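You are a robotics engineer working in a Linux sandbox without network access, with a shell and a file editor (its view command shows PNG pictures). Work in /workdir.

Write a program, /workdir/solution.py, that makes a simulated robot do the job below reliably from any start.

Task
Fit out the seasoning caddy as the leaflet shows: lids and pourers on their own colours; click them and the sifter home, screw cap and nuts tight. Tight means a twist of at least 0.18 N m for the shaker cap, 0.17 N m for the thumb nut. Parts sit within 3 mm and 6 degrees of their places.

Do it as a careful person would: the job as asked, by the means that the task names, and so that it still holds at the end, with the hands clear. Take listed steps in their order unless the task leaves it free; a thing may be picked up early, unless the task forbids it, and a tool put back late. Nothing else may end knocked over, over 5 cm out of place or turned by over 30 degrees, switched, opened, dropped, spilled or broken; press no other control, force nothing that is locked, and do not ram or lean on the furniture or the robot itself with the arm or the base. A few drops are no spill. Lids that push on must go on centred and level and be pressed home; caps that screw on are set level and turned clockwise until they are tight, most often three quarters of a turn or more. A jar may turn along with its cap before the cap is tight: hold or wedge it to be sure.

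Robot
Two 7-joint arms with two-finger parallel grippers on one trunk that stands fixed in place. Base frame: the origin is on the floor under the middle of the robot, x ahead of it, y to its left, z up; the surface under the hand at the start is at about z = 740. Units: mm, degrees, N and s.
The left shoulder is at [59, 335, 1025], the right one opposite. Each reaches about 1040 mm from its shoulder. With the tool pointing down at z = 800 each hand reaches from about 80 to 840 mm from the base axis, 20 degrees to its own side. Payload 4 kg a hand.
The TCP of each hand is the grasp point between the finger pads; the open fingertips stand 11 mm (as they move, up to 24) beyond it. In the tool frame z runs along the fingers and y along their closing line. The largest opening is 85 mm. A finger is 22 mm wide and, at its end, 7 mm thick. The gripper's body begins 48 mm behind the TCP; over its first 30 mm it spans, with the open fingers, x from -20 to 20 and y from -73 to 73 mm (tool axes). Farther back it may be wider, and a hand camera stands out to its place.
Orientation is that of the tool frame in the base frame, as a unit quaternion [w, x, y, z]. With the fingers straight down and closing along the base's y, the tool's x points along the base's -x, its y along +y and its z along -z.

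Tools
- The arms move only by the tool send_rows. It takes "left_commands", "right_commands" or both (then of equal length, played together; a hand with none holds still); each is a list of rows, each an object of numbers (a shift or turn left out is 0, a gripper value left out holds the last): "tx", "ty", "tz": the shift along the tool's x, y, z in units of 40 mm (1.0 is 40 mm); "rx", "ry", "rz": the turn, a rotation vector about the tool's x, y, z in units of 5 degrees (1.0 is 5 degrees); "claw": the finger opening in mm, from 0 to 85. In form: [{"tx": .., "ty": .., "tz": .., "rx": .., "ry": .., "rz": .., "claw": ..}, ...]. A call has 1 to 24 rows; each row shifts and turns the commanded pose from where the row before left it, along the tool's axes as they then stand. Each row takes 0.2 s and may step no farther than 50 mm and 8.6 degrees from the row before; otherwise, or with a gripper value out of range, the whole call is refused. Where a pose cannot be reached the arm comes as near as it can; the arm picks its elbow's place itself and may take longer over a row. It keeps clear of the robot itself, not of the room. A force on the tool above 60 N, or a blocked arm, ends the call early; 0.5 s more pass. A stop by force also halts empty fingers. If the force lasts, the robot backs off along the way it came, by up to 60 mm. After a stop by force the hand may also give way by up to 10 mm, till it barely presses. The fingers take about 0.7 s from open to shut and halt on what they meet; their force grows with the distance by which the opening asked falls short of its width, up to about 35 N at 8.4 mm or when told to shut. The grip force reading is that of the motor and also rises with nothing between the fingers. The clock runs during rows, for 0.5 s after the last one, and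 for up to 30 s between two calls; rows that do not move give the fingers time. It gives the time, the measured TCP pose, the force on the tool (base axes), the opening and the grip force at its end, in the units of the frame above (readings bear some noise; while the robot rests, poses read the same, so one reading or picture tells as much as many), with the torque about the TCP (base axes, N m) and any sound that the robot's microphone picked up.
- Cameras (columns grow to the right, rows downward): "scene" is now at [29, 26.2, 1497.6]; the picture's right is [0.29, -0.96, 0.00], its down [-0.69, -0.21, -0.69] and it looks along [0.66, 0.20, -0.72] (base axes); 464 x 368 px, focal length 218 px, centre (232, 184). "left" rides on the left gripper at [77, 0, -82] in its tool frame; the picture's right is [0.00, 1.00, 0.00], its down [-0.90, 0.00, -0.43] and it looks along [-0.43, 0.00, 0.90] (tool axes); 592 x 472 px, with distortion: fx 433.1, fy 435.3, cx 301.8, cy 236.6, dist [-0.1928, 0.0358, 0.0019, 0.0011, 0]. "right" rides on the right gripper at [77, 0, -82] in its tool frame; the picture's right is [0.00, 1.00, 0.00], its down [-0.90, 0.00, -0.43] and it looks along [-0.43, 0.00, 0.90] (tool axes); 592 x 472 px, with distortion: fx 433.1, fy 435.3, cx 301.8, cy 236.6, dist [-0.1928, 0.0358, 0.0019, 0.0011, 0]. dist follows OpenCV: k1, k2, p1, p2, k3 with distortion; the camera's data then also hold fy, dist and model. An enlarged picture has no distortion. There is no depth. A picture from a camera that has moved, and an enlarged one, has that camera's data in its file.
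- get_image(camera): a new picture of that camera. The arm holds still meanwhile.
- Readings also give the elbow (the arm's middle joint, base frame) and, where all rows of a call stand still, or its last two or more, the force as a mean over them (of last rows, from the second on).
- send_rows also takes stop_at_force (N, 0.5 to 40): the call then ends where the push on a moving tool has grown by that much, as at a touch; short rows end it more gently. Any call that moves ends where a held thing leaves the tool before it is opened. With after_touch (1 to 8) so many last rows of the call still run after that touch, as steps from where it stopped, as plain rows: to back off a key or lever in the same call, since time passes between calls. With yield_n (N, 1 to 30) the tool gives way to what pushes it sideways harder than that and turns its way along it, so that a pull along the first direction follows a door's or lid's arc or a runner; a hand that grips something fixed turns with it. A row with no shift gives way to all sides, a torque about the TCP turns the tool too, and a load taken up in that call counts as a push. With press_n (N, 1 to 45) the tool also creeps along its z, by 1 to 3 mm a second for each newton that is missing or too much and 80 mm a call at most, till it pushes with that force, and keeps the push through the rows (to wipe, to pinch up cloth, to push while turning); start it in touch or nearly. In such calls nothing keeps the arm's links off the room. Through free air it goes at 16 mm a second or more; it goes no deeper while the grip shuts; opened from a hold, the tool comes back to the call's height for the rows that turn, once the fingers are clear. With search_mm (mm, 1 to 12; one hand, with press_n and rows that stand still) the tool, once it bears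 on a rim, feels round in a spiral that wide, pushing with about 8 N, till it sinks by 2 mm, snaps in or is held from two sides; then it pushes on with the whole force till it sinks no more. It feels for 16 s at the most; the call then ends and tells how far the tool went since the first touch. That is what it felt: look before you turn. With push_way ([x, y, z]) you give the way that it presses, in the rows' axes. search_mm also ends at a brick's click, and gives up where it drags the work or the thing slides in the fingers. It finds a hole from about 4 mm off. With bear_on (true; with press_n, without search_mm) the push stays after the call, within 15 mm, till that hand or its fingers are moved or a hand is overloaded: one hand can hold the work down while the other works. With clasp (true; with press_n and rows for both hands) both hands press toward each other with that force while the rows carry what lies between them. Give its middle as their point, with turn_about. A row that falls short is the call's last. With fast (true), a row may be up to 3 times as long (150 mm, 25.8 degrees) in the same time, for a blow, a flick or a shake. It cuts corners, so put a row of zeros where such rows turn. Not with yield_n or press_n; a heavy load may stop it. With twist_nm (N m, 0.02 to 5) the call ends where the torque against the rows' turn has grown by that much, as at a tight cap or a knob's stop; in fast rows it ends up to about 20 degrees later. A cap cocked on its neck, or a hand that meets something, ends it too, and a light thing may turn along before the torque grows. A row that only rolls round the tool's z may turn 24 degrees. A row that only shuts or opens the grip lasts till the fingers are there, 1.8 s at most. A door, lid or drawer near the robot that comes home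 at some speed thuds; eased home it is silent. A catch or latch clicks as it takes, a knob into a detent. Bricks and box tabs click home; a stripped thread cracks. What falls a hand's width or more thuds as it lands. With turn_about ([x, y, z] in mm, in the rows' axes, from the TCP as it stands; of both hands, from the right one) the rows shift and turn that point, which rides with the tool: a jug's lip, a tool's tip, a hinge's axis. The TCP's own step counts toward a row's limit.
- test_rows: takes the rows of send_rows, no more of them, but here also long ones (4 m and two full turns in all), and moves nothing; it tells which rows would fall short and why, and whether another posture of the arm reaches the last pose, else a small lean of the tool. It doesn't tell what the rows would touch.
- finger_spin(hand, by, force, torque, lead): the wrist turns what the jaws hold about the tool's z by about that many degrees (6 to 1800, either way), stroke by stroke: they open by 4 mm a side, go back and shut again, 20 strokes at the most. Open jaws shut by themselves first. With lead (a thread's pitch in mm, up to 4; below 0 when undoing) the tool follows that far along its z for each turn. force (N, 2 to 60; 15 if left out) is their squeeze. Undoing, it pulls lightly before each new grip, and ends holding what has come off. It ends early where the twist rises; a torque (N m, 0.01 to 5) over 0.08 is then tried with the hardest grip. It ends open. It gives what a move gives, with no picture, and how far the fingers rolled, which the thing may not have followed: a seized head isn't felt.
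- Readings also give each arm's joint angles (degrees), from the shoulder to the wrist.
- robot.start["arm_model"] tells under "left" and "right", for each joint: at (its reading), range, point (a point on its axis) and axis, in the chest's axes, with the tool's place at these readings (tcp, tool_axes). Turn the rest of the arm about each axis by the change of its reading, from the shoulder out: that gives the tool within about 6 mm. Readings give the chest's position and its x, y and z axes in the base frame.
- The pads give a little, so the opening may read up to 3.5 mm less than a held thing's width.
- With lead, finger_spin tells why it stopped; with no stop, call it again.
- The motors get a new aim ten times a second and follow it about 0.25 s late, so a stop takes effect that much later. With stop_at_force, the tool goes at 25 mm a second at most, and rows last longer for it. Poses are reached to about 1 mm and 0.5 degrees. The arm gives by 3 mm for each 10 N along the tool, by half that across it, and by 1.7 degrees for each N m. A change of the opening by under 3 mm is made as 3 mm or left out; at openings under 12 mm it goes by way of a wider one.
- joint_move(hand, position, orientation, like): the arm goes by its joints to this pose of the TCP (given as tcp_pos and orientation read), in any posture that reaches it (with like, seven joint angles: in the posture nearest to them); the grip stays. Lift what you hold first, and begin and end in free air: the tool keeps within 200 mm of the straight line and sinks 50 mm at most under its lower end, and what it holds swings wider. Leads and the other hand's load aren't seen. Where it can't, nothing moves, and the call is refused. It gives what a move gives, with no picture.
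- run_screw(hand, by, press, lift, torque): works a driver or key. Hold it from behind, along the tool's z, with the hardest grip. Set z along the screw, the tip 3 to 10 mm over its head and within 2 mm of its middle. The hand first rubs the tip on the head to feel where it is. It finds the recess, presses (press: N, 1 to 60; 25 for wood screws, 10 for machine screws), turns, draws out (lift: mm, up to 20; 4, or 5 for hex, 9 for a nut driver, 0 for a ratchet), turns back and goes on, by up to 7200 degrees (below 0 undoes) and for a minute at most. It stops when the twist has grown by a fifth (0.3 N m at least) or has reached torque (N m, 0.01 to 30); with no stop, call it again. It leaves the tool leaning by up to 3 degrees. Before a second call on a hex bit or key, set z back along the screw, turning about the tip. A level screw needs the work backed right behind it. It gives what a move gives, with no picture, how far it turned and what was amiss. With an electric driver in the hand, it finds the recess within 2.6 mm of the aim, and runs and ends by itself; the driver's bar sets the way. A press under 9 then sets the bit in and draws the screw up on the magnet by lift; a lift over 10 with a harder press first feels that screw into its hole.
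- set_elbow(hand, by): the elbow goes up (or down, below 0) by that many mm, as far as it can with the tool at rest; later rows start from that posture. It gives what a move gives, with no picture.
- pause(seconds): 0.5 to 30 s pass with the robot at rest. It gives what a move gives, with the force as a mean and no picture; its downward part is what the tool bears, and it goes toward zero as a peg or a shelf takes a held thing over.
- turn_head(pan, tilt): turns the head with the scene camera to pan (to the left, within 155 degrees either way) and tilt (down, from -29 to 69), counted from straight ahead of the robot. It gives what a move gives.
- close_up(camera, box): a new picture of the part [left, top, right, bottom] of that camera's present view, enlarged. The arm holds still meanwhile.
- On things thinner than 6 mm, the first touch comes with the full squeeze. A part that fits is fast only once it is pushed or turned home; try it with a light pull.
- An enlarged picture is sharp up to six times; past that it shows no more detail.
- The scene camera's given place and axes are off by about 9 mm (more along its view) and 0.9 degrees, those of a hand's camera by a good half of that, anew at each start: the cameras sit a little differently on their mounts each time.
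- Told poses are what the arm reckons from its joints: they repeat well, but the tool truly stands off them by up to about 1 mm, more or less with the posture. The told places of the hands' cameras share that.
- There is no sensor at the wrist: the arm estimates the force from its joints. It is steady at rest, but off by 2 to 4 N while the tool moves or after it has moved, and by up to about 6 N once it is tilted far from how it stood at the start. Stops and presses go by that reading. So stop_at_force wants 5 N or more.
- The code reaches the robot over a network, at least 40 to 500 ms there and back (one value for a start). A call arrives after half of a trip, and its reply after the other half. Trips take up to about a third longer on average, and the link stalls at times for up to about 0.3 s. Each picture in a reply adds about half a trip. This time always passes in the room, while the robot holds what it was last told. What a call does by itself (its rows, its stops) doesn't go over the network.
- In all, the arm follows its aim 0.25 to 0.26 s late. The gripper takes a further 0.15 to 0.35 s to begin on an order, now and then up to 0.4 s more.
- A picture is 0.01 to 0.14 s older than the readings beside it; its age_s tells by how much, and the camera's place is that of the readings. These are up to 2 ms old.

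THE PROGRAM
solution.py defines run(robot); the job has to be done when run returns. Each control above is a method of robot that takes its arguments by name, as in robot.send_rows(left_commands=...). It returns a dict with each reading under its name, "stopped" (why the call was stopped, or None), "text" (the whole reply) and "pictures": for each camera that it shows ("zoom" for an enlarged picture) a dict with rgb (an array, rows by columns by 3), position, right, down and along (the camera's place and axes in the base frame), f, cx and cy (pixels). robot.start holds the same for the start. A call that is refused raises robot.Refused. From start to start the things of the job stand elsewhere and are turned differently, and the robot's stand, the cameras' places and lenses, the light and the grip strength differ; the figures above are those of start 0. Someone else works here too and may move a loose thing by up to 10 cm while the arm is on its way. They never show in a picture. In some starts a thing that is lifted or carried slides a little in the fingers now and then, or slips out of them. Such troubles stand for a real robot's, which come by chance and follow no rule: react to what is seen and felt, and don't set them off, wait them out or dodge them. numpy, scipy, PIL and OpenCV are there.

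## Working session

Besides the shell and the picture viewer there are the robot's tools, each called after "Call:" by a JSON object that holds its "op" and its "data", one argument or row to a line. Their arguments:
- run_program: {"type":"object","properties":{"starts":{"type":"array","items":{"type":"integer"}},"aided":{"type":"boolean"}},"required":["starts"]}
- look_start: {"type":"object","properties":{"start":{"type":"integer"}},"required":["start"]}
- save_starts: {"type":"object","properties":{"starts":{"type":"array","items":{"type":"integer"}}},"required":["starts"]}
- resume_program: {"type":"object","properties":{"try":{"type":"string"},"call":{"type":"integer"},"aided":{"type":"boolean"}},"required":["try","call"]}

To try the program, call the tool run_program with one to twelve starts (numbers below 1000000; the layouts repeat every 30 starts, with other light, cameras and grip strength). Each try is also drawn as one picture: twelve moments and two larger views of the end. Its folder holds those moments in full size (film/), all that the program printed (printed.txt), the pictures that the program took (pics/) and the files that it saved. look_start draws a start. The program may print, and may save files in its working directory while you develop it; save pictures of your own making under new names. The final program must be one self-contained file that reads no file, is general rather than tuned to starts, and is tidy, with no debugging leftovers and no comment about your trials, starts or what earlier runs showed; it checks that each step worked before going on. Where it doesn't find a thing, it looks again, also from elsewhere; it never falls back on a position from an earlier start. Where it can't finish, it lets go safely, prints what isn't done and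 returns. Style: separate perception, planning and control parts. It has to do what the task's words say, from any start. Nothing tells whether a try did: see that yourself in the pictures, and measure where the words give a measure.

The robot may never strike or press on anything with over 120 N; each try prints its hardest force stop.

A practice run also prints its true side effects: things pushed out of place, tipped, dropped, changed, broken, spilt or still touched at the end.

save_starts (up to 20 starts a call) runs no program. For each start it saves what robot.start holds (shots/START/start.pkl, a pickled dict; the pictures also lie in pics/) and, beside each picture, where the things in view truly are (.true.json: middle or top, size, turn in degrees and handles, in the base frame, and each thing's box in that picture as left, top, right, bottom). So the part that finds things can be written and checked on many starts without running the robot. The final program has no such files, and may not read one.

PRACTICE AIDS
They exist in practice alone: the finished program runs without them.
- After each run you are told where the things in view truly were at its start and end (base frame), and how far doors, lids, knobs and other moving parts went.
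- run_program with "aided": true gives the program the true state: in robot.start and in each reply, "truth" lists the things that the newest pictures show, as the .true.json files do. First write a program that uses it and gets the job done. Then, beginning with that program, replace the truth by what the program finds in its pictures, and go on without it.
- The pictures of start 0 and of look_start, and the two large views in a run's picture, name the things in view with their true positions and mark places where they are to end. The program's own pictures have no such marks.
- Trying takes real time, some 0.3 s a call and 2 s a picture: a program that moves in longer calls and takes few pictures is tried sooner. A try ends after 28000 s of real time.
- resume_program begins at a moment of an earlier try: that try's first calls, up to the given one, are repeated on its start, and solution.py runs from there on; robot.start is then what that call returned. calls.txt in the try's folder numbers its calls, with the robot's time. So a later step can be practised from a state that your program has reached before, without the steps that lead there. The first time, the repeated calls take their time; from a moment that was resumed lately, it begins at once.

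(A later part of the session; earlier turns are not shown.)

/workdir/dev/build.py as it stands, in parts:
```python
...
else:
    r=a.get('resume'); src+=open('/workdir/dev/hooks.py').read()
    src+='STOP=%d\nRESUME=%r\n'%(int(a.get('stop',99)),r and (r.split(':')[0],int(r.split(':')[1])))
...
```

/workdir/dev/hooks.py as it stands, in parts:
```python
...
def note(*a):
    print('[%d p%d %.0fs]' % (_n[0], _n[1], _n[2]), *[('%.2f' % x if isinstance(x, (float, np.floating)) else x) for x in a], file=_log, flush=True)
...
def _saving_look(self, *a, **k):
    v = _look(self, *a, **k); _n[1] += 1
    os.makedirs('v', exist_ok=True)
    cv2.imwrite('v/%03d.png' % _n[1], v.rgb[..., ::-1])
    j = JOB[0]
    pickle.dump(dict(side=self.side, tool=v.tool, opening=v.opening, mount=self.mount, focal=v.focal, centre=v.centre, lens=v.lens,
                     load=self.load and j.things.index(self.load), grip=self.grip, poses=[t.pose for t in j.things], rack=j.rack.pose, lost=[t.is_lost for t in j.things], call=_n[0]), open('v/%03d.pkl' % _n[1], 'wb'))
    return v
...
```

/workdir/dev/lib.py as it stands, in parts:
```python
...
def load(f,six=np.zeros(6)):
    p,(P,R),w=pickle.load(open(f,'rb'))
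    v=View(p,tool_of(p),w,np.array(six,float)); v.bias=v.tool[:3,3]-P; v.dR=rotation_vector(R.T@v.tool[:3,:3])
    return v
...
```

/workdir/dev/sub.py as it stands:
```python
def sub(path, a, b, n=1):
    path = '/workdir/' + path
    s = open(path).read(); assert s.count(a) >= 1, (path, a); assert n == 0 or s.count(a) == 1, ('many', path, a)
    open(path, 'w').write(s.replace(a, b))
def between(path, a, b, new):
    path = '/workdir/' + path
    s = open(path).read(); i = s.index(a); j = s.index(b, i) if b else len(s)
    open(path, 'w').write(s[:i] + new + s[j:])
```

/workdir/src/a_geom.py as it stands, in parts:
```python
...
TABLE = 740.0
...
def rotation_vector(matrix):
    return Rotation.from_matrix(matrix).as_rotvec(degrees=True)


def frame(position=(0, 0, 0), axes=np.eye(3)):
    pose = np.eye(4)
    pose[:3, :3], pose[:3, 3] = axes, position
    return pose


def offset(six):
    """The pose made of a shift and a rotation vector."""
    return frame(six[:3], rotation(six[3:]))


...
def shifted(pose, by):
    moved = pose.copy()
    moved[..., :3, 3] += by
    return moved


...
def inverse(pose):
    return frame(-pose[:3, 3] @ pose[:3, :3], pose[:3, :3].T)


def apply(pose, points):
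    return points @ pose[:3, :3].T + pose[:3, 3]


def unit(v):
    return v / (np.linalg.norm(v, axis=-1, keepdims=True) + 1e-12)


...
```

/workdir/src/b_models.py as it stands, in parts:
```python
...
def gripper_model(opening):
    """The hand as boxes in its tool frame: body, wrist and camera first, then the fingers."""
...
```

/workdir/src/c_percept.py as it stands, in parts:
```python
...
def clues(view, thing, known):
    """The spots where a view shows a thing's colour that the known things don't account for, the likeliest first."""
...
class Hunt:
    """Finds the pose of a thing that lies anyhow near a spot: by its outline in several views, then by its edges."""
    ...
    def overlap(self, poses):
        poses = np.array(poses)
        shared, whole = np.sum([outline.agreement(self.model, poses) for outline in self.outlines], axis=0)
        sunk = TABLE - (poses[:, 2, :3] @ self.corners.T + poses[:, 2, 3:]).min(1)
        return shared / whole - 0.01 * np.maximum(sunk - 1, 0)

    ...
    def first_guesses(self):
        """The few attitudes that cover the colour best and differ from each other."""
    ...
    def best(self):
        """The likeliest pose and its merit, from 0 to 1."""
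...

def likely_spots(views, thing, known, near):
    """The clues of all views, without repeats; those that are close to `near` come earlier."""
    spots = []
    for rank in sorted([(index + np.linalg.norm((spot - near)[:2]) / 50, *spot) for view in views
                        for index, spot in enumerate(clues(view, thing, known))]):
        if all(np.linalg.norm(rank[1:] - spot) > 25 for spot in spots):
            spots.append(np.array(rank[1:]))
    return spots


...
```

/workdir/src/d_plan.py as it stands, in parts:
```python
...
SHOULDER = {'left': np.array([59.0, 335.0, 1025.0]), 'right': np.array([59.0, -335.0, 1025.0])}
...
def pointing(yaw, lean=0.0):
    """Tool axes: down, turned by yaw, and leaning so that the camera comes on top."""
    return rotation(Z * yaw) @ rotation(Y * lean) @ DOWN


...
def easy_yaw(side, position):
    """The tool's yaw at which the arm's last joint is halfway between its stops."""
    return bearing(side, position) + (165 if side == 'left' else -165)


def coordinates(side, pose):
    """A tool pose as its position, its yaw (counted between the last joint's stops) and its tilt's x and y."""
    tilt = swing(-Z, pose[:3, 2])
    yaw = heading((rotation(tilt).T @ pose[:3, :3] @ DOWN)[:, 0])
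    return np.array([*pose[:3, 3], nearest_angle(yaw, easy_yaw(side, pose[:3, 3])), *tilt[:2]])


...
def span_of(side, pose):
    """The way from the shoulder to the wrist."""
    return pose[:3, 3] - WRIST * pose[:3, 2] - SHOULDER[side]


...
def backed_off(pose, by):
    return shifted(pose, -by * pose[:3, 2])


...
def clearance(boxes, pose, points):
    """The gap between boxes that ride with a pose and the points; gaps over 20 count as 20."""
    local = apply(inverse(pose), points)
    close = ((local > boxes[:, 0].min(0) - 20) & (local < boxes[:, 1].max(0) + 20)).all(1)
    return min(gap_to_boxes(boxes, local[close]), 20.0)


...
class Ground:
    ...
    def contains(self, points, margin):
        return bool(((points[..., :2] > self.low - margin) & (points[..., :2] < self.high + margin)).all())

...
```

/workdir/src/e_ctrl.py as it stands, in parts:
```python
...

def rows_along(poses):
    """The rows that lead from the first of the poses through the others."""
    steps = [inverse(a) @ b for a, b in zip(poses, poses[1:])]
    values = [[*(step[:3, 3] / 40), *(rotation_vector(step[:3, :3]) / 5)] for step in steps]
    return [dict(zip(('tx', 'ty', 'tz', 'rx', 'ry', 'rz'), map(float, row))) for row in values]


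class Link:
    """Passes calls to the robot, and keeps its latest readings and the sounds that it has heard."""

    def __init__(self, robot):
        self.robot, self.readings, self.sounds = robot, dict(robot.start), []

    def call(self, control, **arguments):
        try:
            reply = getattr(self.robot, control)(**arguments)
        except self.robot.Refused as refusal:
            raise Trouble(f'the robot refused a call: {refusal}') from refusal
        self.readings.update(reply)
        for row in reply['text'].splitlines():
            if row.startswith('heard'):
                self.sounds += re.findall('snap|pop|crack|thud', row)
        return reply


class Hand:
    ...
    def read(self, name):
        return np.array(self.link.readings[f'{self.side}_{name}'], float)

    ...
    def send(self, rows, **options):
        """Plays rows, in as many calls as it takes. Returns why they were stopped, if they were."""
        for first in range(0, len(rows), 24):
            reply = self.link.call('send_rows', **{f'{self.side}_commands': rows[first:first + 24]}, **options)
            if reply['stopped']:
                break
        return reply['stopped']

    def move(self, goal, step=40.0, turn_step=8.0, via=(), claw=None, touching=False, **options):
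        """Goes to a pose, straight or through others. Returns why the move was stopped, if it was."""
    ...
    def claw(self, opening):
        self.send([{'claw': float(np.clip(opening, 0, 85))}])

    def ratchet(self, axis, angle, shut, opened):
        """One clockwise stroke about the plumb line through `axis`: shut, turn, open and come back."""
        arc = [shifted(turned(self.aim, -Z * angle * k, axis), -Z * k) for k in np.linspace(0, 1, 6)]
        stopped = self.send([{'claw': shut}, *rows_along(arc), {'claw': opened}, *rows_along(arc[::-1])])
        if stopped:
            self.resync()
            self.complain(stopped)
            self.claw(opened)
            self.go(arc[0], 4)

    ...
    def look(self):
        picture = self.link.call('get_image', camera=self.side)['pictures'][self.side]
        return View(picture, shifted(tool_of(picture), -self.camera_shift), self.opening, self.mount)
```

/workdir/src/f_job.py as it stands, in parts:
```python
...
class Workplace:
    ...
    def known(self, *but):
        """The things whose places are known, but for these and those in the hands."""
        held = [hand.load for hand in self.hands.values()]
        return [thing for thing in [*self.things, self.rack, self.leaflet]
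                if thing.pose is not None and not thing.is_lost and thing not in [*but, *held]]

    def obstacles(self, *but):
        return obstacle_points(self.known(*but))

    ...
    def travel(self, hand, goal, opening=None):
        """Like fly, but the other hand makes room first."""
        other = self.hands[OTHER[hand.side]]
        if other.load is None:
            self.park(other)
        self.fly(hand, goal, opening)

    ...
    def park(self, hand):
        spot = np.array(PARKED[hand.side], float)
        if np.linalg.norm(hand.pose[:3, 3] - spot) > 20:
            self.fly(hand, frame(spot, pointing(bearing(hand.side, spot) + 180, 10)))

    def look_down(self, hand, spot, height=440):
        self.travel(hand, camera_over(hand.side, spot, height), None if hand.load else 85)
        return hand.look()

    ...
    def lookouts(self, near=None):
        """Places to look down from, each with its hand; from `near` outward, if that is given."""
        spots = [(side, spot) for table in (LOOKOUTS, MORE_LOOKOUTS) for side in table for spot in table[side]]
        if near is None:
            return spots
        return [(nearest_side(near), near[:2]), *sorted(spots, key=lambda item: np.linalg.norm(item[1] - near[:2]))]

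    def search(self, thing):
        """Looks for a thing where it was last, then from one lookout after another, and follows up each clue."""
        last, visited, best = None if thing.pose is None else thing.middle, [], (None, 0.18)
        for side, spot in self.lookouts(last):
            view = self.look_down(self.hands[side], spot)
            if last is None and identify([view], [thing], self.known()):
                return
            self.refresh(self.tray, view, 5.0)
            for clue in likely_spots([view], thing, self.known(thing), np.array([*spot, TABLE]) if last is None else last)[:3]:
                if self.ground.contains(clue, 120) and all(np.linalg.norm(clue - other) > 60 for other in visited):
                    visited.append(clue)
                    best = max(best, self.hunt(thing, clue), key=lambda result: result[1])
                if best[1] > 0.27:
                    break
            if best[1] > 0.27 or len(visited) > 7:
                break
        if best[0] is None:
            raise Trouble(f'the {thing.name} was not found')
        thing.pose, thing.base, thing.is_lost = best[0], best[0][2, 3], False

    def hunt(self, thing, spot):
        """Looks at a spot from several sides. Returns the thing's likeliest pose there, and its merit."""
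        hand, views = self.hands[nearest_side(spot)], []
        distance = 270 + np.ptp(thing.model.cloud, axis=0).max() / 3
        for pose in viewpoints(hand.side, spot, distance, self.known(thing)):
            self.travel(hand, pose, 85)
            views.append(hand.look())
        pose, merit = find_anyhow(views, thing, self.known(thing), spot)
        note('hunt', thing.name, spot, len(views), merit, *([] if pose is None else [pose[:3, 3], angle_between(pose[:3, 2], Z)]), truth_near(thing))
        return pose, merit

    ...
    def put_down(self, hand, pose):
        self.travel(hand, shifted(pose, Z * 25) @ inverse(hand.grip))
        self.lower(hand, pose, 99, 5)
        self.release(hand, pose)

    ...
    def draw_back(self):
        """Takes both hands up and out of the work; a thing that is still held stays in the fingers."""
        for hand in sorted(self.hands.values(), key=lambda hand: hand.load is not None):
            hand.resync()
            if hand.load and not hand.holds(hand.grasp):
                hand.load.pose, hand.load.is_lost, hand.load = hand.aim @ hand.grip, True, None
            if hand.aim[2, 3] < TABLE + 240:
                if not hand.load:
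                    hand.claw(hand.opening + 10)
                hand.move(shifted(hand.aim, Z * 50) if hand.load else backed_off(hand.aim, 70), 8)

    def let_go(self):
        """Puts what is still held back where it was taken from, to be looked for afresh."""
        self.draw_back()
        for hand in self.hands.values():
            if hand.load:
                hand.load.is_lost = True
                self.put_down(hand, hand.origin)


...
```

```bash
cd /workdir; for s in 13 14; do echo "== $s"; grep "slide to\|divider (\|TROUBLE\|INJECT\|====\|refresh tray" runs/034_start$s/log.txt | sed 's/^\[\([0-9]*\) p\([0-9]*\) [0-9]*s\]/\1 p\2/; s/  */ /g' | cut -c1-110 | head -52; done
```

```text
== 13
38 p15 =========== step 0 long divider call 38 real 126
51 p18 refresh tray [0.15 0.49 0. ] 0.07 0.84
55 p19 divider (0.65, [-1.6, -0.5, 0.1], -0.1) (0.58, [-3.9, 0.4, -1.1], -0.4) (0.28, [-3.1, -0.0, -14.3], 3.2
55 p19 INJECT [0.51 0.8 0. 0. 0. 0.4 ]
56 p19 slide to [-1.99 0.78 46. ] [-1.79 1.31 45.42] [ 0.3 0.5 -0.6]
59 p19 slide to [-1.99 0.78 27. ] [-3.36 0.31 24.13] [-0.4 0.4 -0.1]
60 p19 slide to [ 2.31 0.81 27. ] [ 0.57 1.11 24.73] [-1. 1.8 1.1]
62 p19 slide to [ 2.81 0.82 22. ] [ 2.42 0.8 21.4 ] [ 0.2 2.3 -1.3]
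63 p19 slide to [2.41 0.81 3. ] [2.4 0.94 1.4 ] [0.4 1.4 0. ]
64 p19 slide to [ 2.41 0.81 -0.5 ] [2.36 1.25 0.29] [-1.5 2. 6. ]
65 p20 divider (0.59, [1.1, 0.1, 1.2], 0.1) (0.58, [1.9, -0.4, 2.1], -0.1) (0.36, [4.8, 0.2, 10.3], 0.2)
73 p21 refresh tray [ 0.38 -2.24 0. ] 0.51 0.80
73 p21 =========== step 1 short divider call 73 real 238
84 p24 refresh tray [-0.8 -0.65 0. ] -0.02 0.78
88 p25 divider (0.63, [-1.1, -0.3, 0.0], -0.2) (0.62, [-0.8, 0.0, -0.4], -0.3) (0.29, [0.0, 0.0, -14.2], -2.9)
88 p25 INJECT [ 0.73 -0.8 0. 0. 0. -0.4 ]
89 p25 slide to [-1.77 -0.78 46. ] [-1.96 -1.13 46.11] [ 0.9 0.8 -0.9]
93 p25 slide to [-1.77 -0.78 27. ] [-2.45 -1.17 29.66] [0.9 0.9 0.7]
93 p25 TROUBLE it did not go into its slot
108 p26 refresh tray [ 0.85 -1.19 0. ] 0.03 0.82
111 p27 refresh tray [-0.52 -0.65 0. ] -0.08 0.84
113 p28 refresh tray [ 0.22 -0.08 0. ] 0.03 0.86
115 p29 refresh tray [-0.13 0.03 0. ] 0.01 0.81
117 p30 refresh tray [0. 0. 0.] 0.00 0.00
143 p38 refresh tray [0.68 1.01 0. ] -0.03 0.80
147 p39 divider (0.64, [0.1, -0.4, 1.0], 0.2) (0.38, [0.2, -0.4, -5.8], -0.2) (0.24, [-0.4, -0.2, -18.4], 1.9)
147 p39 INJECT [-0.48 -0.8 0. 0. 0. 0.4 ]
148 p39 slide to [-2.98 -0.82 46. ] [-3.08 -1.83 45.68] [-0.3 0.6 -0.3]
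152 p39 slide to [-2.98 -0.82 27. ] [-4.5 -2.17 28.46] [ 0.5 0. -0.9]
153 p39 slide to [ 1.32 -0.79 27. ] [-0.51 -1.61 28.43] [0.1 2.5 0.1]
156 p39 slide to [ 1.82 -0.78 22. ] [ 1.04 -2.23 24.05] [ 0.1 -0.3 -1.7]
157 p39 slide to [ 1.42 -0.79 3. ] [ 1.04 -2.27 4.65] [-0.4 1.1 -0.9]
158 p39 slide to [ 1.42 -0.79 -0.5 ] [ 0.64 -2.23 1.05] [-1.2 1.1 -0.7]
159 p40 divider (0.58, [0.2, 0.1, 0.4], 0.4) (0.64, [1.5, 0.8, 1.5], 0.2) (0.46, [0.6, 0.5, 9.5], -0.2)
167 p41 refresh tray [-0.33 2.86 0. ] 0.36 0.79
167 p41 =========== step 2 short divider call 167 real 490
178 p44 refresh tray [ 0.08 -0.18 0. ] -0.03 0.76
182 p45 divider (0.6, [-0.4, -0.1, 0.7], -0.2) (0.38, [-0.7, -0.1, -6.4], 0.9) (0.28, [-0.8, 0.0, -16.0], 0.8)
182 p45 INJECT [-0. -0. 0. 0. 0. 0.]
183 p45 slide to [-2.5 0. 46. ] [-2.38 0.48 46.33] [ 1. 0.8 -1.3]
187 p45 slide to [-2.5 0. 27. ] [-3.02 0.21 29.78] [ 1.3 0. -0.8]
187 p45 TROUBLE it did not go into its slot
202 p46 refresh tray [-0.48 0.85 0. ] 0.06 0.79
205 p47 refresh tray [ 0.01 -1.38 0. ] -0.14 0.83
207 p48 refresh tray [-0.05 0.27 0. ] 0.09 0.83
209 p49 refresh tray [ 1.1 -0.33 0. ] 0.09 0.81
211 p50 refresh tray [0. 0. 0.] 0.00 0.00
236 p58 refresh tray [-0.8 0.15 0. ] 0.02 0.78
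242 p59 divider (0.63, [-0.4, 0.0, 0.3], -0.2) (0.64, [-0.7, -0.3, -0.2], -0.0) (0.23, [-0.2, 0.1, -17.7], 0.2
242 p59 INJECT [-0. 0. 0. 0. 0. 0.]
243 p59 slide to [-2.5 0. 46. ] [-2.99 0.14 45.48] [ 1.4 0.4 -0.3]
247 p59 slide to [-2.5 0. 27. ] [-3.1 0.24 29.82] [-1.7 0.7 1.6]
== 14
40 p15 =========== step 0 long divider call 40 real 126
53 p18 refresh tray [-0.02 0.44 0. ] -0.03 0.87
57 p19 divider (0.65, [-1.4, 0.2, 0.5], -0.0) (0.57, [-3.5, 0.9, -0.6], -0.3) (0.32, [-1.3, 0.2, -10.1], -0.3)
57 p19 INJECT [-0.19 -0.8 0. 0. 0. 0.4 ]
58 p19 slide to [-2.69 -0.82 46. ] [-3.02 -0.39 45.33] [-1.7 -0.2 -0.5]
61 p19 slide to [-2.69 -0.82 27. ] [-4.49 -1.13 24.66] [-0.3 -1.7 -1.1]
62 p19 slide to [ 1.61 -0.79 27. ] [-0.34 -1.08 24.56] [ 0.4 -0.2 -1.5]
64 p19 slide to [ 2.11 -0.78 22. ] [ 1.65 -1.64 20.33] [ 0.8 -2.3 -1.1]
65 p19 slide to [ 1.71 -0.79 3. ] [ 1.72 -1.52 1.13] [-0.1 -2. 0. ]
66 p19 slide to [ 1.71 -0.79 -0.5 ] [ 1.76 -1.39 0.42] [-1.1 -1.5 5.9]
67 p20 divider (0.6, [0.8, 0.3, 0.8], 0.2) (0.6, [1.7, -0.3, 2.0], -0.1) (0.39, [0.4, -0.5, 11.2], 0.4)
75 p21 refresh tray [-1.83 -1.86 0. ] 0.79 0.78
75 p21 =========== step 1 short divider call 75 real 238
86 p24 refresh tray [0. 0.11 0. ] 0.01 0.75
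90 p25 divider (0.66, [-0.1, 0.3, 0.4], -0.1) (0.48, [-0.6, 0.5, -2.3], 2.4) (0.27, [1.1, 0.3, -14.2], -3.2)
90 p25 INJECT [ 0.25 -0.8 0. 0. 0. -0.4 ]
91 p25 slide to [-2.25 -0.78 46. ] [-2. -1.12 46.52] [ 0.3 -0.6 -2. ]
95 p25 slide to [-2.25 -0.78 27. ] [-3.61 -1. 30.63] [ 0.4 -1.3 -1. ]
95 p25 TROUBLE it did not go into its slot
111 p26 refresh tray [-0.25 -0.19 0. ] -0.00 0.76
114 p27 refresh tray [ 1.01 -0.75 0. ] 0.08 0.82
116 p28 refresh tray [0.29 0.17 0. ] -0.05 0.82
118 p29 refresh tray [-1.25 -0.62 0. ] -0.20 0.82
120 p30 refresh tray [0. 0. 0.] -0.00 0.00
145 p38 refresh tray [0.2 1.18 0. ] 0.15 0.75
149 p39 divider (0.81, [1.1, -0.1, -0.2], 0.1) (0.8, [1.0, -0.4, -0.4], 0.1) (0.29, [0.2, -0.4, -13.8], 1.2)
149 p39 INJECT [ 0.25 -0.8 0. 0. 0. -0.4 ]
150 p39 slide to [-2.25 -0.78 46. ] [-2.06 -1.4 45.32] [-0.7 -0.3 0.8]
154 p39 slide to [-2.25 -0.78 27. ] [-3.18 -1.26 28.45] [-0.5 -1.5 -1.2]
155 p39 slide to [ 2.05 -0.81 27. ] [ 0.19 -1.33 29.21] [ 1.5 -0.4 -1.4]
158 p39 slide to [ 2.55 -0.82 22. ] [ 2.12 -1.15 25.06] [-0.1 0.9 -2. ]
158 p39 TROUBLE it did not go into its slot
174 p40 refresh tray [-1.52 3.15 0. ] 0.41 0.76
177 p41 refresh tray [ 1.14 -0.76 0. ] 0.08 0.81
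179 p42 refresh tray [0.05 0.15 0. ] -0.04 0.81
181 p43 refresh tray [-0.97 -0.89 0. ] -0.18 0.83
183 p44 refresh tray [0. 0. 0.] -0.00 0.00
208 p52 refresh tray [0.24 1.43 0. ] 0.15 0.76
212 p53 divider (0.81, [0.1, -0.3, 0.3], 0.1) (0.48, [-0.2, 0.2, -3.9], 0.4) (0.28, [-0.4, -0.2, -13.9], 0.5)
212 p53 INJECT [ 0. -0. 0. 0. 0. -0.]
213 p53 slide to [-2.5 0. 46. ] [-2.63 -0.06 45.63] [-0.7 0.2 1. ]
217 p53 slide to [-2.5 0. 27. ] [-3.97 0.12 28.89] [-1.6 -0.4 -2.7]
218 p53 slide to [ 1.8 0. 27. ] [ 0.88 0.16 28.49] [-0.2 -1.2 -1.6]
221 p53 slide to [ 2.3 0. 22. ] [ 0.7 0.14 27.75] [-1.1 0.4 5. ]
221 p53 TROUBLE it did not go into its slot
236 p54 refresh tray [-2.73 2.4 0. ] 0.49 0.77
239 p55 refresh tray [ 0.6 -0.92 0. ] 0.01 0.84
241 p56 refresh tray [0.51 0.43 0. ] 0.00 0.82
243 p57 refresh tray [-1.01 -0.6 0. ] -0.14 0.81
245 p58 refresh tray [0. 0. 0.] -0.00 0.00
271 p66 refresh tray [-0.4 1.16 0. ] 0.08 0.76
275 p67 divider (0.8, [-0.9, 0.1, -0.4], -0.2) (0.5, [-0.7, -0.3, -4.5], -0.5) (0.29, [-0.3, 0.4, -13.9], -0.9
```

```bash
cd /workdir; cat > solution.py <<'E'
import numpy as np
from scipy.spatial.transform import Rotation as R
np.set_printoptions(precision=2,suppress=True)
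def run(robot):
    last=[robot.start]
    def go(name,rows):
        r=robot.send_rows(left_commands=rows); a=last[0]; last[0]=r
        q=lambda x:R.from_quat(np.roll(x['left_orientation'],-1))
        d=np.subtract(r['left_tcp_pos'],a['left_tcp_pos'])
        if name: print(name,'base',d,'tool',q(a).inv().apply(d),'rot',(q(a).inv()*q(r)).as_rotvec(degrees=True))
    def many(name,row,n=4):
        a=last[0]
        for _ in range(n): r=robot.send_rows(left_commands=[row]*24)
        last[0]=r; q=lambda x:R.from_quat(np.roll(x['left_orientation'],-1))
        d=np.subtract(r['left_tcp_pos'],a['left_tcp_pos'])/24/n
        print(name,'per row base',(d*100).round(1),'tool',(q(a).inv().apply(d)*100).round(1),'rot',((q(a).inv()*q(r)).as_rotvec(degrees=True)/24/n*100).round(1))
    go('',[{'rz':1.2}]*5)
    for v in (.04,.14,-.17,.26,-.33):
        many('tx %.2f'%v,{'tx':v/40,'tz':v/40})
    for v in (.03,.07,-.14,.26,-.17):
        many('rz %.2f'%v,{'rz':v/5})
    for v in (.03,.07,-.14):
        many('ry %.2f'%v,{'ry':v/5})
E
```

```text
(no output)
```

Call:
{"op": "run_program", "data": {
  "starts": [0],
  "aided": true
}}

```text
start 0: the program ran to its end; ended at 287 s after 53 calls; force stops 0; side effects: none; picture: runs/035_start0/film.png
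truly, at the start (base frame, mm): caddy tray middle [569.0, 213.0, 764.0], turned -77.0 degrees; long divider middle [667.0, 448.0, 767.0], turned -10.0 degrees; short divider middle [674.0, 489.0, 767.0], turned -10.0 degrees; short divider middle [681.0, 530.0, 767.0], turned -10.0 degrees; salt pot middle [760.0, -166.0, 772.0], turned -76.0 degrees; sugar pot middle [672.0, -22.0, 772.0], turned -107.0 degrees; pepper pot middle [667.0, -162.0, 772.0], turned -92.0 degrees; soy cruet middle [894.0, -70.0, 785.0], turned -65.0 degrees; vinegar cruet middle [792.0, -46.0, 785.0], turned -69.0 degrees; chilli shaker middle [855.0, -211.0, 780.0], turned -56.0 degrees; carrying handle middle [770.0, 208.0, 801.0], turned -92.0 degrees; pot lid middle [589.0, -120.0, 753.0], turned -82.0 degrees; pot lid middle [609.0, -255.0, 753.0], turned -69.0 degrees; pot lid middle [590.0, -25.0, 753.0], turned -85.0 degrees; pourer middle [529.0, -40.0, 755.0], turned -84.0 degrees; pourer middle [455.0, -93.0, 755.0], turned -104.0 degrees
truly, at the end (base frame, mm): caddy tray middle [569.0, 213.0, 764.0], turned -77.0 degrees; long divider middle [667.0, 448.0, 767.0], turned -10.0 degrees; short divider middle [674.0, 489.0, 767.0], turned -10.0 degrees; short divider middle [681.0, 530.0, 767.0], turned -10.0 degrees; salt pot middle [760.0, -166.0, 772.0], turned -76.0 degrees; sugar pot middle [672.0, -22.0, 772.0], turned -107.0 degrees; pepper pot middle [667.0, -162.0, 772.0], turned -92.0 degrees; soy cruet middle [894.0, -70.0, 785.0], turned -65.0 degrees; vinegar cruet middle [792.0, -46.0, 785.0], turned -69.0 degrees; chilli shaker middle [855.0, -211.0, 780.0], turned -56.0 degrees; carrying handle middle [770.0, 208.0, 801.0], turned -92.0 degrees; pot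 lid middle [589.0, -120.0, 753.0], turned -82.0 degrees; pot lid middle [609.0, -255.0, 753.0], turned -69.0 degrees; pot lid middle [590.0, -25.0, 753.0], turned -85.0 degrees; pourer middle [529.0, -40.0, 755.0], turned -84.0 degrees; pourer middle [455.0, -93.0, 755.0], turned -104.0 degrees
tx 0.04 per row base [ 0.  -0.2  0. ] tool [-0.1 -0.2  0. ] rot [ 0.   0.  -0.1]
tx 0.14 per row base [ -8.4   4.8 -10. ] tool [ 9.7 -0.1 10. ] rot [-0.  -0.1  0. ]
tx -0.17 per row base [17.2 -9.7 19.8] tool [-19.8   0.2 -19.8] rot [0. 0. 0.]
tx 0.26 per row base [-26.2  15.1 -29.7] tool [30.3 -0.  29.6] rot [0. 0. 0.]
tx -0.33 per row base [ 25.6 -15.6  29.6] tool [-30.1  -0.8 -29.5] rot [0. 0. 0.]
rz 0.03 per row base [0. 0. 0.] tool [0. 0. 0.] rot [0.  0.1 3.1]
rz 0.07 per row base [ 0.7 -0.2  0.2] tool [-0.7  0.2 -0.2] rot [0.  0.  6.8]
rz -0.14 per row base [ 0.   0.1 -0.2] tool [0.1 0.1 0.2] rot [ -0.2  -0.1 -13.6]
rz 0.26 per row base [-0.4  0.1  0.8] tool [ 0.4 -0.1 -0.8] rot [ 0.  -0.  25.6]
rz -0.17 per row base [-0.1  0.2 -0.4] tool [0.2 0.  0.4] rot [  0.2   0.2 -16.7]
ry 0.03 per row base [ 0.2 -0.4  0.1] tool [-0.4 -0.2 -0.1] rot [-0.2  2.7 -0. ]
ry 0.07 per row base [ 0.8 -0.1  0.2] tool [-0.7  0.4 -0.2] rot [ 0.1  7.1 -0.1]
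ry -0.14 per row base [-0.9  0.3 -0.3] tool [ 0.9 -0.3  0.5] rot [  0.2 -13.6   0. ]
```

```bash
cd /workdir; awk '/TROUBLE/{f=1} f' runs/034_start12/log.txt | grep -v "route" | sed 's/^\[\([0-9]*\) p\([0-9]*\) [0-9]*s\]/\1 p\2/; s/  */ /g' | cut -c1-230 | head -24; echo; awk '/step 1/{f=1} f' runs/034_start15/log.txt | grep -v "route\|refresh tray\|slide to" | sed 's/^\[\([0-9]*\) p\([0-9]*\) [0-9]*s\]/\1 p\2/; s/  */ /g' | cut -c1-200 | head -24; echo;  grep "hunt\|TROUBLE\|rescue\|pick" runs/034_start3/log.txt | sed 's/^\[\([0-9]*\) p\([0-9]*\) [0-9]*s\]/\1 p\2/; s/  */ /g' | cut -c1-190 | head -50
```

```text
65 p19 TROUBLE it did not go into its slot
74 p19 down [ 1.63 -0.64 0.13] [0.7 1.5 5. ]
80 p20 refresh tray [-0.07 3.75 0. ] -0.18 0.78
83 p21 refresh tray [-0.7 0.44 0. ] 0.05 0.85
85 p22 refresh tray [-0.84 -0.31 0. ] -0.10 0.81
87 p23 refresh tray [ 0.31 -0.01 0. ] 0.07 0.83
89 p24 refresh tray [0.91 0.39 0. ] -0.02 0.79
91 p25 refresh tray [0. 0. 0.] -0.00 0.00
93 p26 refresh tray [ 0.19 -0.13 0. ] 0.06 0.72
108 p31 hunt long divider [750.59 400.18 760. ] 5 0.37 [672. 429.04 746.62] 0.00 [([672.0, 429.0, 767.0], -24.0, 0)]
108 p31 pick long divider left 6 [672. 429.04 793.06 156.24 0. -0. ]
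111 p32 refresh long divider [ 1.28 -0.43 0. ] -0.05 0.78
114 p32 grip 6.00 37.3
115 p33 refresh long divider [-0.21 -0.34 0. ] 0.49 0.85
115 p33 held [-0.25 0.02 -0.49]
118 p33 <send_rows> None | left hand out of reach, approached as far as the arm can: row 16 (row 16: joint 6, 7 at its end (1 is at the shoulder); short by 11.0 mm and 1.0 degrees)
119 p33 <send_rows> None | left hand out of reach, approached as far as the arm can: row 1 (row 1: joint 6, 7 at its end (1 is at the shoulder); short by 21.0 mm and 3.0 degrees)
120 p33 <send_rows> None | left hand out of reach, approached as far as the arm can: row 1 (row 1: joint 6, 7 at its end (1 is at the shoulder); short by 20.0 mm and 3.0 degrees)
120 p33 TROUBLE the left hand fell short of its goal
122 p33 <send_rows> None | left hand out of reach, approached as far as the arm can: row 16 (row 16: joint 7 at its end (1 is at the shoulder); short by 7.0 mm and 1.0 degrees)
125 p33 down [-0.51 -0.2 0.13] [-0.6 2.2 7.9]
128 p33 <send_rows> None | left hand out of reach, approached as far as the arm can: row 2 (row 2: joint 7 at its end (1 is at the shoulder); short by 9.0 mm and 1.0 degrees)
131 p34 refresh tray [0.1 0.11 0. ] 0.09 0.78
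134 p35 refresh tray [-1.12 0.09 0. ] -0.07 0.83

141 p37 =========== step 1 short divider call 141 real 399
141 p37 pick short divider left 6 [611.44 490.73 792.44 192.32 0. -0. ]
144 p38 refresh short divider [ 0.8 -0.92 0. ] 0.14 0.82
147 p38 grip 6.00 34.9
148 p39 refresh short divider [ 0.18 -0.13 0. ] 0.22 0.76
148 p39 held [ 0.06 -0.03 0.23]
154 p40 miss [ 0.29 -0.43 -0.29] [-0.06 -0.08 0.05]
156 p41 side view [1.06 0.98 0.81] 0.77
156 p41 divider (0.73, [-0.5, -0.7, 0.4], -0.2) (0.73, [-0.2, -0.4, -0.1], -0.2) (0.31, [-1.1, -0.0, -14.3], 1.5)
156 p41 INJECT [-0.6 -0.8 0. 0. 0. -0.4]
161 p41 TROUBLE it did not go into its slot
163 p41 <send_rows> None | right hand out of reach, approached as far as the arm can: row 4 (row 4: the arm would meet the robot's body; short by 5.0 mm and 0.0 degrees)
165 p41 <send_rows> None | right hand out of reach, approached as far as the arm can: row 1 (row 1: the arm would meet the robot's body; short by 6.0 mm and 0.0 degrees)
171 p41 <send_rows> stopped in row 7 (left hand): the force on the tool changed by as much as was asked; the commanded pose now lies on the row's line, as far along as the tool got | stopped in row 7 
171 p41 down [-1.12 0.33 0.71] [-0.3 -0.7 -0.8]
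205 p54 TROUBLE the short divider was not found
238 p67 TROUBLE the short divider was not found
272 p80 TROUBLE the short divider was not found
305 p93 TROUBLE the short divider was not found
339 p106 TROUBLE the short divider was not found
372 p119 TROUBLE the short divider was not found
374 p119 END real 857

40 p15 pick long divider left 6 [570.07 439.92 792.44 156.55 0. -0. ]
75 p21 pick short divider left 6 [607.43 469.37 792.44 156.58 0. -0. ]
95 p25 TROUBLE it did not go into its slot
136 p36 hunt short divider [601.91 465.62 760. ] 5 0.42 [586.67 476.18 745.38] 0.00 [([588.0, 478.0, 767.0], -23.0, 0), ([604.0, 517.0, 767.0], -23.0, 0)]
136 p36 pick short divider left 6 [606.9 467.52 791.82 156.84 0. -0. ]
157 p40 TROUBLE it did not go into its slot
197 p51 hunt short divider [602.55 463.8 760. ] 5 0.37 [587.46 475.44 745.04] 0.00 [([588.0, 477.0, 767.0], -23.0, 0), ([603.0, 517.0, 767.0], -23.0, 0)]
197 p51 pick short divider left 6 [607.72 466.87 791.48 157.07 -0. -0. ]
232 p57 pick short divider left 6 [624.11 507.84 792.44 156.46 0. -0. ]
252 p61 TROUBLE it did not go into its slot
295 p73 hunt short divider [610.04 517.94 760. ] 5 0.43 [601.49 512.51 745.17] 0.00 [([584.0, 244.0, 767.0], -4.0, 0), ([602.0, 514.0, 767.0], -22.0, 0)]
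295 p73 pick short divider left 6 [621.8 504.05 791.61 157.41 -0. -0. ]
319 p77 TROUBLE it did not go into its slot
362 p89 hunt short divider [609.21 516.01 760. ] 5 0.44 [454.18 900.61 771.14] 92.07 [([583.0, 244.0, 767.0], -4.0, 0), ([602.0, 513.0, 767.0], -23.0, 0)]
366 p89 rescue short divider 14 [511.42 -45.95 740. ] 1.00 True
366 p89 pick short divider left 42 [474.95 916.44 785.76 272.64 13.65 2.72]
402 p101 hunt short divider [607.25 511.51 760. ] 5 0.39 [471.24 887.77 802.25] 141.54 [([583.0, 244.0, 767.0], -4.0, 0), ([602.0, 513.0, 767.0], -23.0, 0)]
406 p101 rescue short divider 14 [511.42 -45.95 740. ] 1.00 True
406 p101 pick short divider left 6 [470.02 873.01 802.81 84.84 -8.57 -37.01]
444 p114 hunt short divider [610.76 521.1 760. ] 5 0.35 [475.65 908.5 788.46] 146.21 [([583.0, 244.0, 767.0], -4.0, 0), ([602.0, 513.0, 767.0], -23.0, 0)]
448 p114 rescue short divider 14 [511.42 -45.95 740. ] 1.00 True
448 p114 pick short divider left 6 [473.01 929.12 794.64 85.7 -5.33 -31.63]
485 p127 hunt short divider [610.59 520.27 760. ] 5 0.39 [474.64 902.61 799.46] 149.99 [([583.0, 244.0, 767.0], -4.0, 0), ([602.0, 513.0, 767.0], -23.0, 0)]
489 p127 rescue short divider 14 [511.42 -45.95 740. ] 1.00 True
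489 p127 pick short divider left 6 [474.09 887.82 798.73 266.39 -1.87 -26.36]
526 p140 hunt short divider [610.62 520.39 760. ] 5 0.41 [471.47 888.24 807.41] 143.65 [([583.0, 244.0, 767.0], -4.0, 0), ([602.0, 513.0, 767.0], -23.0, 0)]
530 p140 rescue short divider 14 [511.42 -45.95 740. ] 1.00 True
530 p140 pick short divider left 6 [470.63 873.48 806.31 84.46 -1.68 -32.77]
568 p153 hunt short divider [610.98 520.39 760. ] 5 0.36 [474.08 910.03 795.02] 148.70 [([583.0, 244.0, 767.0], -4.0, 0), ([602.0, 513.0, 767.0], -23.0, 0)]
572 p153 rescue short divider 14 [511.42 -45.95 740. ] 1.00 True
572 p153 pick short divider left 6 [471.58 930.01 803.06 265.86 -0.4 -26.93]
607 p165 hunt short divider [608.07 513.95 760. ] 5 0.37 [474.53 892.7 802.75] 148.92 [([583.0, 244.0, 767.0], -4.0, 0), ([602.0, 513.0, 767.0], -23.0, 0)]
611 p165 rescue short divider 14 [511.42 -45.95 740. ] 1.00 True
611 p165 pick short divider left 6 [473.76 877.91 803.33 86.73 -7.13 -29.56]
648 p178 hunt short divider [610.64 520.39 760. ] 5 0.37 [474.32 904.35 798.1 ] 147.43 [([583.0, 244.0, 767.0], -4.0, 0), ([602.0, 513.0, 767.0], -23.0, 0)]
652 p178 rescue short divider 14 [511.42 -45.95 740. ] 1.00 True
652 p178 pick short divider left 6 [471.85 923.87 807.21 85.19 2.48 -26.55]
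660 p179 TROUBLE the short divider could not be gripped
692 p191 hunt short divider [608.49 514.76 760. ] 5 0.37 [476.04 895.41 806.39] 147.20 [([583.0, 244.0, 767.0], -4.0, 0), ([602.0, 513.0, 767.0], -23.0, 0)]
696 p191 rescue short divider 14 [511.42 -45.95 740. ] 1.00 True
696 p191 pick short divider left 6 [475.38 880.8 803.95 264.53 4.19 -25.49]
733 p204 hunt short divider [610.85 521.07 760. ] 5 0.34 [496.99 912.89 787.51] 143.33 [([583.0, 244.0, 767.0], -4.0, 0), ([602.0, 513.0, 767.0], -23.0, 0)]
737 p204 rescue short divider 14 [511.42 -45.95 740. ] 1.00 True
737 p204 pick short divider left 6 [499.54 886. 782.32 263.66 53.21 34.92]
774 p217 hunt short divider [610.76 521.01 760. ] 5 0.38 [476.22 898.81 802.58] 150.25 [([583.0, 244.0, 767.0], -4.0, 0), ([602.0, 513.0, 767.0], -23.0, 0)]
778 p217 rescue short divider 14 [511.42 -45.95 740. ] 1.00 True
778 p217 pick short divider left 6 [473.81 919.02 810.07 266.32 -1.94 -26.08]
815 p230 hunt short divider [610.62 520.71 760. ] 5 0.33 [604.02 513.36 749.28] 0.00 [([583.0, 244.0, 767.0], -4.0, 0), ([602.0, 513.0, 767.0], -23.0, 0)]
815 p230 pick short divider left 6 [624.23 504.68 795.72 156.75 -0. -0. ]
835 p234 TROUBLE it did not go into its slot
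```

```bash
cd /workdir; cat > tmp/e.py <<'E'
exec(open('/workdir/dev/sub.py').read())
between('src/e_ctrl.py','def rows_along(','class Link','''def rows_along(poses):
    """The rows that lead from the first of the poses through the others.

    The robot takes a row's shift to the nearest 0.1 mm, so each row makes up for what the last one lost.
    """
    rows, reached = [], poses[0]
    for pose in poses[1:]:
        step = inverse(reached) @ pose
        six = np.hstack([step[:3, 3].round(1), rotation_vector(step[:3, :3]).round(2)])
        rows.append(dict(zip(('tx', 'ty', 'tz', 'rx', 'ry', 'rz'), map(float, six / (40, 40, 40, 5, 5, 5)))))
        reached = reached @ offset(six)
    return rows


''')
sub('src/e_ctrl.py','''            if reply['stopped']:
                break
''','''            if reply['stopped'] or 'out of reach' in reply['text']:
                break
''')
sub('src/e_ctrl.py','''        stopped = self.send([{'claw': shut}, *rows_along(arc), {'claw': opened}, *rows_along(arc[::-1])])
''','''        rows = rows_along([*arc, *arc[-2::-1]])
        stopped = self.send([{'claw': shut}, *rows[:5], {'claw': opened}, *rows[5:]])
''')
sub('src/f_job.py','''                hand.load.is_lost = True
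                self.put_down(hand, hand.origin)''','''                self.put_down(hand, hand.origin)''')
sub('src/f_job.py','''"""Puts what is still held back where it was taken from, to be looked for afresh."""''','''"""Puts what is still held back where it was taken from."""''')
sub('src/f_job.py','''            if hand.aim[2, 3] < TABLE + 240:
                if not hand.load:
                    hand.claw(hand.opening + 10)
                hand.move(shifted(hand.aim, Z * 50) if hand.load else backed_off(hand.aim, 70), 8)
''','''            if hand.load and hand.aim[2, 3] < TABLE + 240:
                hand.move(shifted(hand.aim, Z * 50), 8)
            elif not hand.load and clearance(gripper_model(hand.opening), hand.aim, self.obstacles()) < 20:
                hand.claw(hand.opening + 10)
                hand.move(backed_off(hand.aim, 70), 8)
''')
sub('src/f_job.py','''            for clue in likely_spots([view], thing, self.known(thing), np.array([*spot, TABLE]) if last is None else last)[:3]:
                if self.ground.contains(clue, 120) and all(np.linalg.norm(clue - other) > 60 for other in visited):
''','''            spots = likely_spots([view], thing, self.known(thing), np.array([*spot, TABLE]) if last is None else last, self.ground)
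            for clue in spots[:3] + ([] if last is None else [last * (1, 1, 0) + Z * (TABLE + 20)]):
                if all(np.linalg.norm(clue - other) > 60 for other in visited):
''')
sub('src/f_job.py','find_anyhow(views, thing, self.known(thing), spot)','find_anyhow(views, thing, self.known(thing), spot, self.ground)')
between('src/c_percept.py','def likely_spots(',None,'''def likely_spots(views, thing, known, near, ground):
    """The clues on the table in all views, without repeats; those that are close to `near` come earlier."""
    spots = []
    for rank in sorted([(index + np.linalg.norm((spot - near)[:2]) / 50, *spot) for view in views
                        for index, spot in enumerate(clues(view, thing, known)) if ground.contains(spot, 90)]):
        if all(np.linalg.norm(rank[1:] - spot) > 25 for spot in spots):
            spots.append(np.array(rank[1:]))
    return spots


def find_anyhow(views, thing, known, near, ground):
    """The likeliest pose of a thing that may lie anyhow and anywhere in the views, and its merit."""
    hunts = [Hunt(views, thing, known, spot) for spot in [*likely_spots(views, thing, known, near, ground)[:8], near]]
    hunts.sort(key=lambda hunt: -hunt.overlap(hunt.first_guesses()[:1])[0])
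    results = [result for hunt in hunts[:3] if ground.contains((result := hunt.best())[0][:3, 3], 110)]
    return max(results, key=lambda result: result[1], default=(None, 0.0))


''')
sub('dev/hooks.py',"    os.makedirs('v', exist_ok=True)\n","""    os.makedirs('v', exist_ok=True)
    sp = unit(span_of(self.side, self.pose)); el = self.read('elbow') - SHOULDER[self.side]; el = el - sp * (el @ sp); up = unit(Z - sp * sp[2])
    note('  posture', self.side, round(np.degrees(np.arctan2(np.cross(up, el) @ sp, up @ el))), self.read('joint angles').round().astype(int), round(coordinates(self.side, self.pose)[3] - easy_yaw(self.side, self.pose[:3, 3])))
""")
E
python3 tmp/e.py; grep -n "contains" src/*.py; grep -n "def offset" -A3 src/a_geom.py
cat > dev/x12.py <<'E'
def EXPERIMENT(job, robot):
    for side, spot in job.lookouts(job.long.position)[:7]:
        note('lookout', side, spot); job.look_down(job.hands[side], spot)
    job.hunt(job.long, np.array([750., 400, 760]))
    h = job.left
    job.travel(h, frame((672, 429, 873), pointing(156))); h.look()
    r = job.link.call('set_elbow', hand='left', by=300); note(r['text'][:200]); h.look(); note((h.pose - h.aim)[:3, 3])
    job.travel(h, frame((607, 194, 900), pointing(93))); h.look()
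    job.side_view = None
    job.hunt(job.pots[0], job.pots[0].middle)
    job.park(job.right); job.right.look()
    r = job.link.call('set_elbow', hand='right', by=300); job.right.look()
E
python3 dev/build.py exp=dev/x12.py
```

```text
src/c_percept.py:531:                        for index, spot in enumerate(clues(view, thing, known)) if ground.contains(spot, 90)]):
src/c_percept.py:541:    results = [result for hunt in hunts[:3] if ground.contains((result := hunt.best())[0][:3, 3], 110)]
src/d_plan.py:133:    def contains(self, points, margin):
src/d_plan.py:383:            if (can_work_at(side, pose @ grasp.pose) and self.ground.contains(apply(pose, corners_of(body)), 25)
37:def offset(six):
38-    """The pose made of a shift and a rotation vector."""
39-    return frame(six[:3], rotation(six[3:]))
40-
```

Call:
{"op": "run_program", "data": {
  "starts": [12],
  "aided": true
}}

```text
start 12: the program ran to its end; ended at 150 s after 81 calls; force stops 0; side effects: none; picture: runs/036_start12/film.png
truly, at the start (base frame, mm): caddy tray middle [607.0, 194.0, 764.0], turned -87.0 degrees; long divider middle [669.0, 431.0, 767.0], turned -23.0 degrees; short divider middle [685.0, 469.0, 767.0], turned -23.0 degrees; short divider middle [702.0, 508.0, 767.0], turned -23.0 degrees; salt pot middle [686.0, -228.0, 772.0], turned -99.0 degrees; sugar pot middle [691.0, -36.0, 772.0], turned -80.0 degrees; pepper pot middle [723.0, -151.0, 772.0], turned -88.0 degrees; soy cruet middle [801.0, -131.0, 785.0], turned -102.0 degrees; vinegar cruet middle [805.0, -49.0, 785.0], turned -90.0 degrees; chilli shaker middle [897.0, -106.0, 780.0], turned -119.0 degrees; carrying handle middle [749.0, 181.0, 801.0], turned -85.0 degrees; pot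 lid middle [623.0, -123.0, 753.0], turned -106.0 degrees; pot lid middle [593.0, -230.0, 753.0], turned -116.0 degrees; pot lid middle [602.0, -29.0, 753.0], turned -93.0 degrees; pourer middle [463.0, -23.0, 755.0], turned -106.0 degrees; pourer middle [533.0, -124.0, 755.0], turned -68.0 degrees
truly, at the end (base frame, mm): caddy tray middle [607.0, 194.0, 764.0], turned -87.0 degrees; long divider middle [669.0, 431.0, 767.0], turned -23.0 degrees; short divider middle [685.0, 469.0, 767.0], turned -23.0 degrees; short divider middle [702.0, 508.0, 767.0], turned -23.0 degrees; salt pot middle [686.0, -228.0, 772.0], turned -99.0 degrees; sugar pot middle [691.0, -36.0, 772.0], turned -80.0 degrees; pepper pot middle [723.0, -151.0, 772.0], turned -88.0 degrees; soy cruet middle [801.0, -131.0, 785.0], turned -102.0 degrees; vinegar cruet middle [805.0, -49.0, 785.0], turned -90.0 degrees; chilli shaker middle [897.0, -106.0, 780.0], turned -119.0 degrees; carrying handle middle [749.0, 181.0, 801.0], turned -85.0 degrees; pot lid middle [623.0, -123.0, 753.0], turned -106.0 degrees; pot lid middle [593.0, -230.0, 753.0], turned -116.0 degrees; pot lid middle [602.0, -29.0, 753.0], turned -93.0 degrees; pourer middle [533.0, -124.0, 755.0], turned -68.0 degrees; sifter middle [485.0, -208.0, 746.0], turned -100.0 degrees
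<run_path>.Trouble: the left hand fell short of its goal
```

```bash
cd /workdir; grep -v "found\|route" runs/036_start12/log.txt | sed 's/^\[\([0-9]*\) p\([0-9]*\) [0-9]*s\]/\1 p\2/; s/  */ /g' | cut -c1-200 | head -60
```

```text
7 p1 posture left 1 [13 22 3 79 -2 53 2] 15
9 p2 posture left 19 [ 29 43 28 72 -20 69 -106] 135
11 p3 posture left 3 [ 17 41 6 71 -4 68 -26] 45
13 p4 posture left -11 [ 6 42 -15 71 11 68 53] -45
15 p5 posture left -28 [ -4 47 -37 70 27 71 132] -135
17 p6 posture left -13 [ 24 39 -19 81 34 68 70] -85
19 p7 posture left -2 [ 11 20 -3 105 2 30 -1] 15
19 p7 camera left [ 1.23 0.07 7.13 -0.39 -0.11 -0.32] [1.53 0.53 0.21] [608.25 193.03 739.99] -87.13 0.76
22 p8 posture left 2 [-11 8 10 99 -3 48 4] 15
24 p9 posture left 4 [-10 29 8 69 -6 57 4] 15
29 p10 posture right 44 [ 36 50 -54 56 52 85 110] 122
31 p11 posture right 39 [ 8 54 -48 74 25 36 25] 17
33 p12 posture right 2 [ 40 18 -4 112 20 0 -19] -15
35 p13 posture right -21 [ 74 44 32 87 6 20 -44] -43
35 p13 camera right [-2.39 4.74 4.39 -0.3 -0.27 0.42] [ 1.6 -0.83 -0.88] [607.38 193.55 739.99] -87.08 0.73
38 p14 posture right -4 [19 39 8 50 -7 65 4] -15
40 p15 posture right -1 [25 10 5 96 -2 49 2] -15
40 p15 =========== step 0 long divider call 40 real 116
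40 p15 lookout left [669.01 431.21]
45 p16 posture left 2 [-6 20 6 83 -4 52 4] 15
45 p16 lookout left (720, 500)
47 p17 posture left 3 [-11 29 7 69 -5 58 4] 15
47 p17 lookout left (560, 500)
49 p18 posture left 1 [-12 8 9 99 -3 48 3] 15
49 p18 lookout left (680, 200)
51 p19 posture left -3 [ 8 22 -4 79 2 53 -1] 15
51 p19 lookout left (760, 650)
53 p20 posture left 4 [-22 43 7 43 -6 69 3] 15
53 p20 lookout left (500, 200)
55 p21 posture left 0 [ 3 0 -13 108 0 47 1] 15
55 p21 lookout left (580, 720)
57 p22 posture left 7 [-27 24 15 76 -10 55 7] 15
60 p23 posture left -24 [-49 58 -26 56 -31 74 104] -61
63 p24 posture left -12 [-38 34 -19 90 -36 38 80] -25
66 p25 posture left -31 [-47 35 -57 127 -45 -35 58] 15
69 p26 posture left -39 [ -34 44 -55 75 -132 -56 150] 15
72 p27 posture left -17 [ 19 56 -19 58 -114 -89 62] 91
72 p27 hunt long divider [750. 400. 760.] 5 0.38 [669.54 430.83 746.89] 0.00 [([669.0, 431.0, 767.0], -23.0, 0)]
75 p28 posture left -98 [ -32 82 -103 58 -90 -106 176] -16
76 p28 <set_elbow> None | left hand out of reach, approached as far as the arm can: row 1
76 p28 t: 145.4
left_tcp_pos: [672.0, 428.4, 873.0]
left_orientation: [-0.003, 0.981, -0.195, -0.002]
left_force: [-0.7, 1.1, -2.3]
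left_moment: [-0.18, -0.18, 0.17]
left_opening: 85.1
left_grip_force: 0.0
l
77 p29 posture left -98 [ -32 82 -103 58 -90 -106 176] -16
77 p29 [-0.03 -0.42 0. ]
79 p29 <send_rows> None | left hand out of reach, approached as far as the arm can: row 1 (row 1: joint 7 at its end (1 is at the shoulder); short by 17.0 mm and 6.0 degrees)
80 p29 <send_rows> None | left hand out of reach, approached as far as the arm can: row 1 (row 1: joint 7 at its end (1 is at the shoulder); short by 19.0 mm and 6.0 degrees)
81 p29 <send_rows> None | left hand out of reach, approached as far as the arm can: row 1 (row 1: joint 7 at its end (1 is at the shoulder); short by 26.0 mm and 7.0 degrees)
81 p29 Traceback (most recent call last):
 File "solution.py", line 2304, in run
 job = Job(robot); job.survey(); checkpoint(job, job.long); EXPERIMENT(job, robot)
 ~~~~~~~~~~^^^^^^^^^^^^
 File "solution.py", line 2320, in EXPERIMENT
 job.travel(h, frame((607, 194, 900), pointing(93))); h.look()
 ~~~~~~~~~~^^^^^^^^^^^^^^^^^^^^^^^^^^^^^^^^^^^^^^^^^
```

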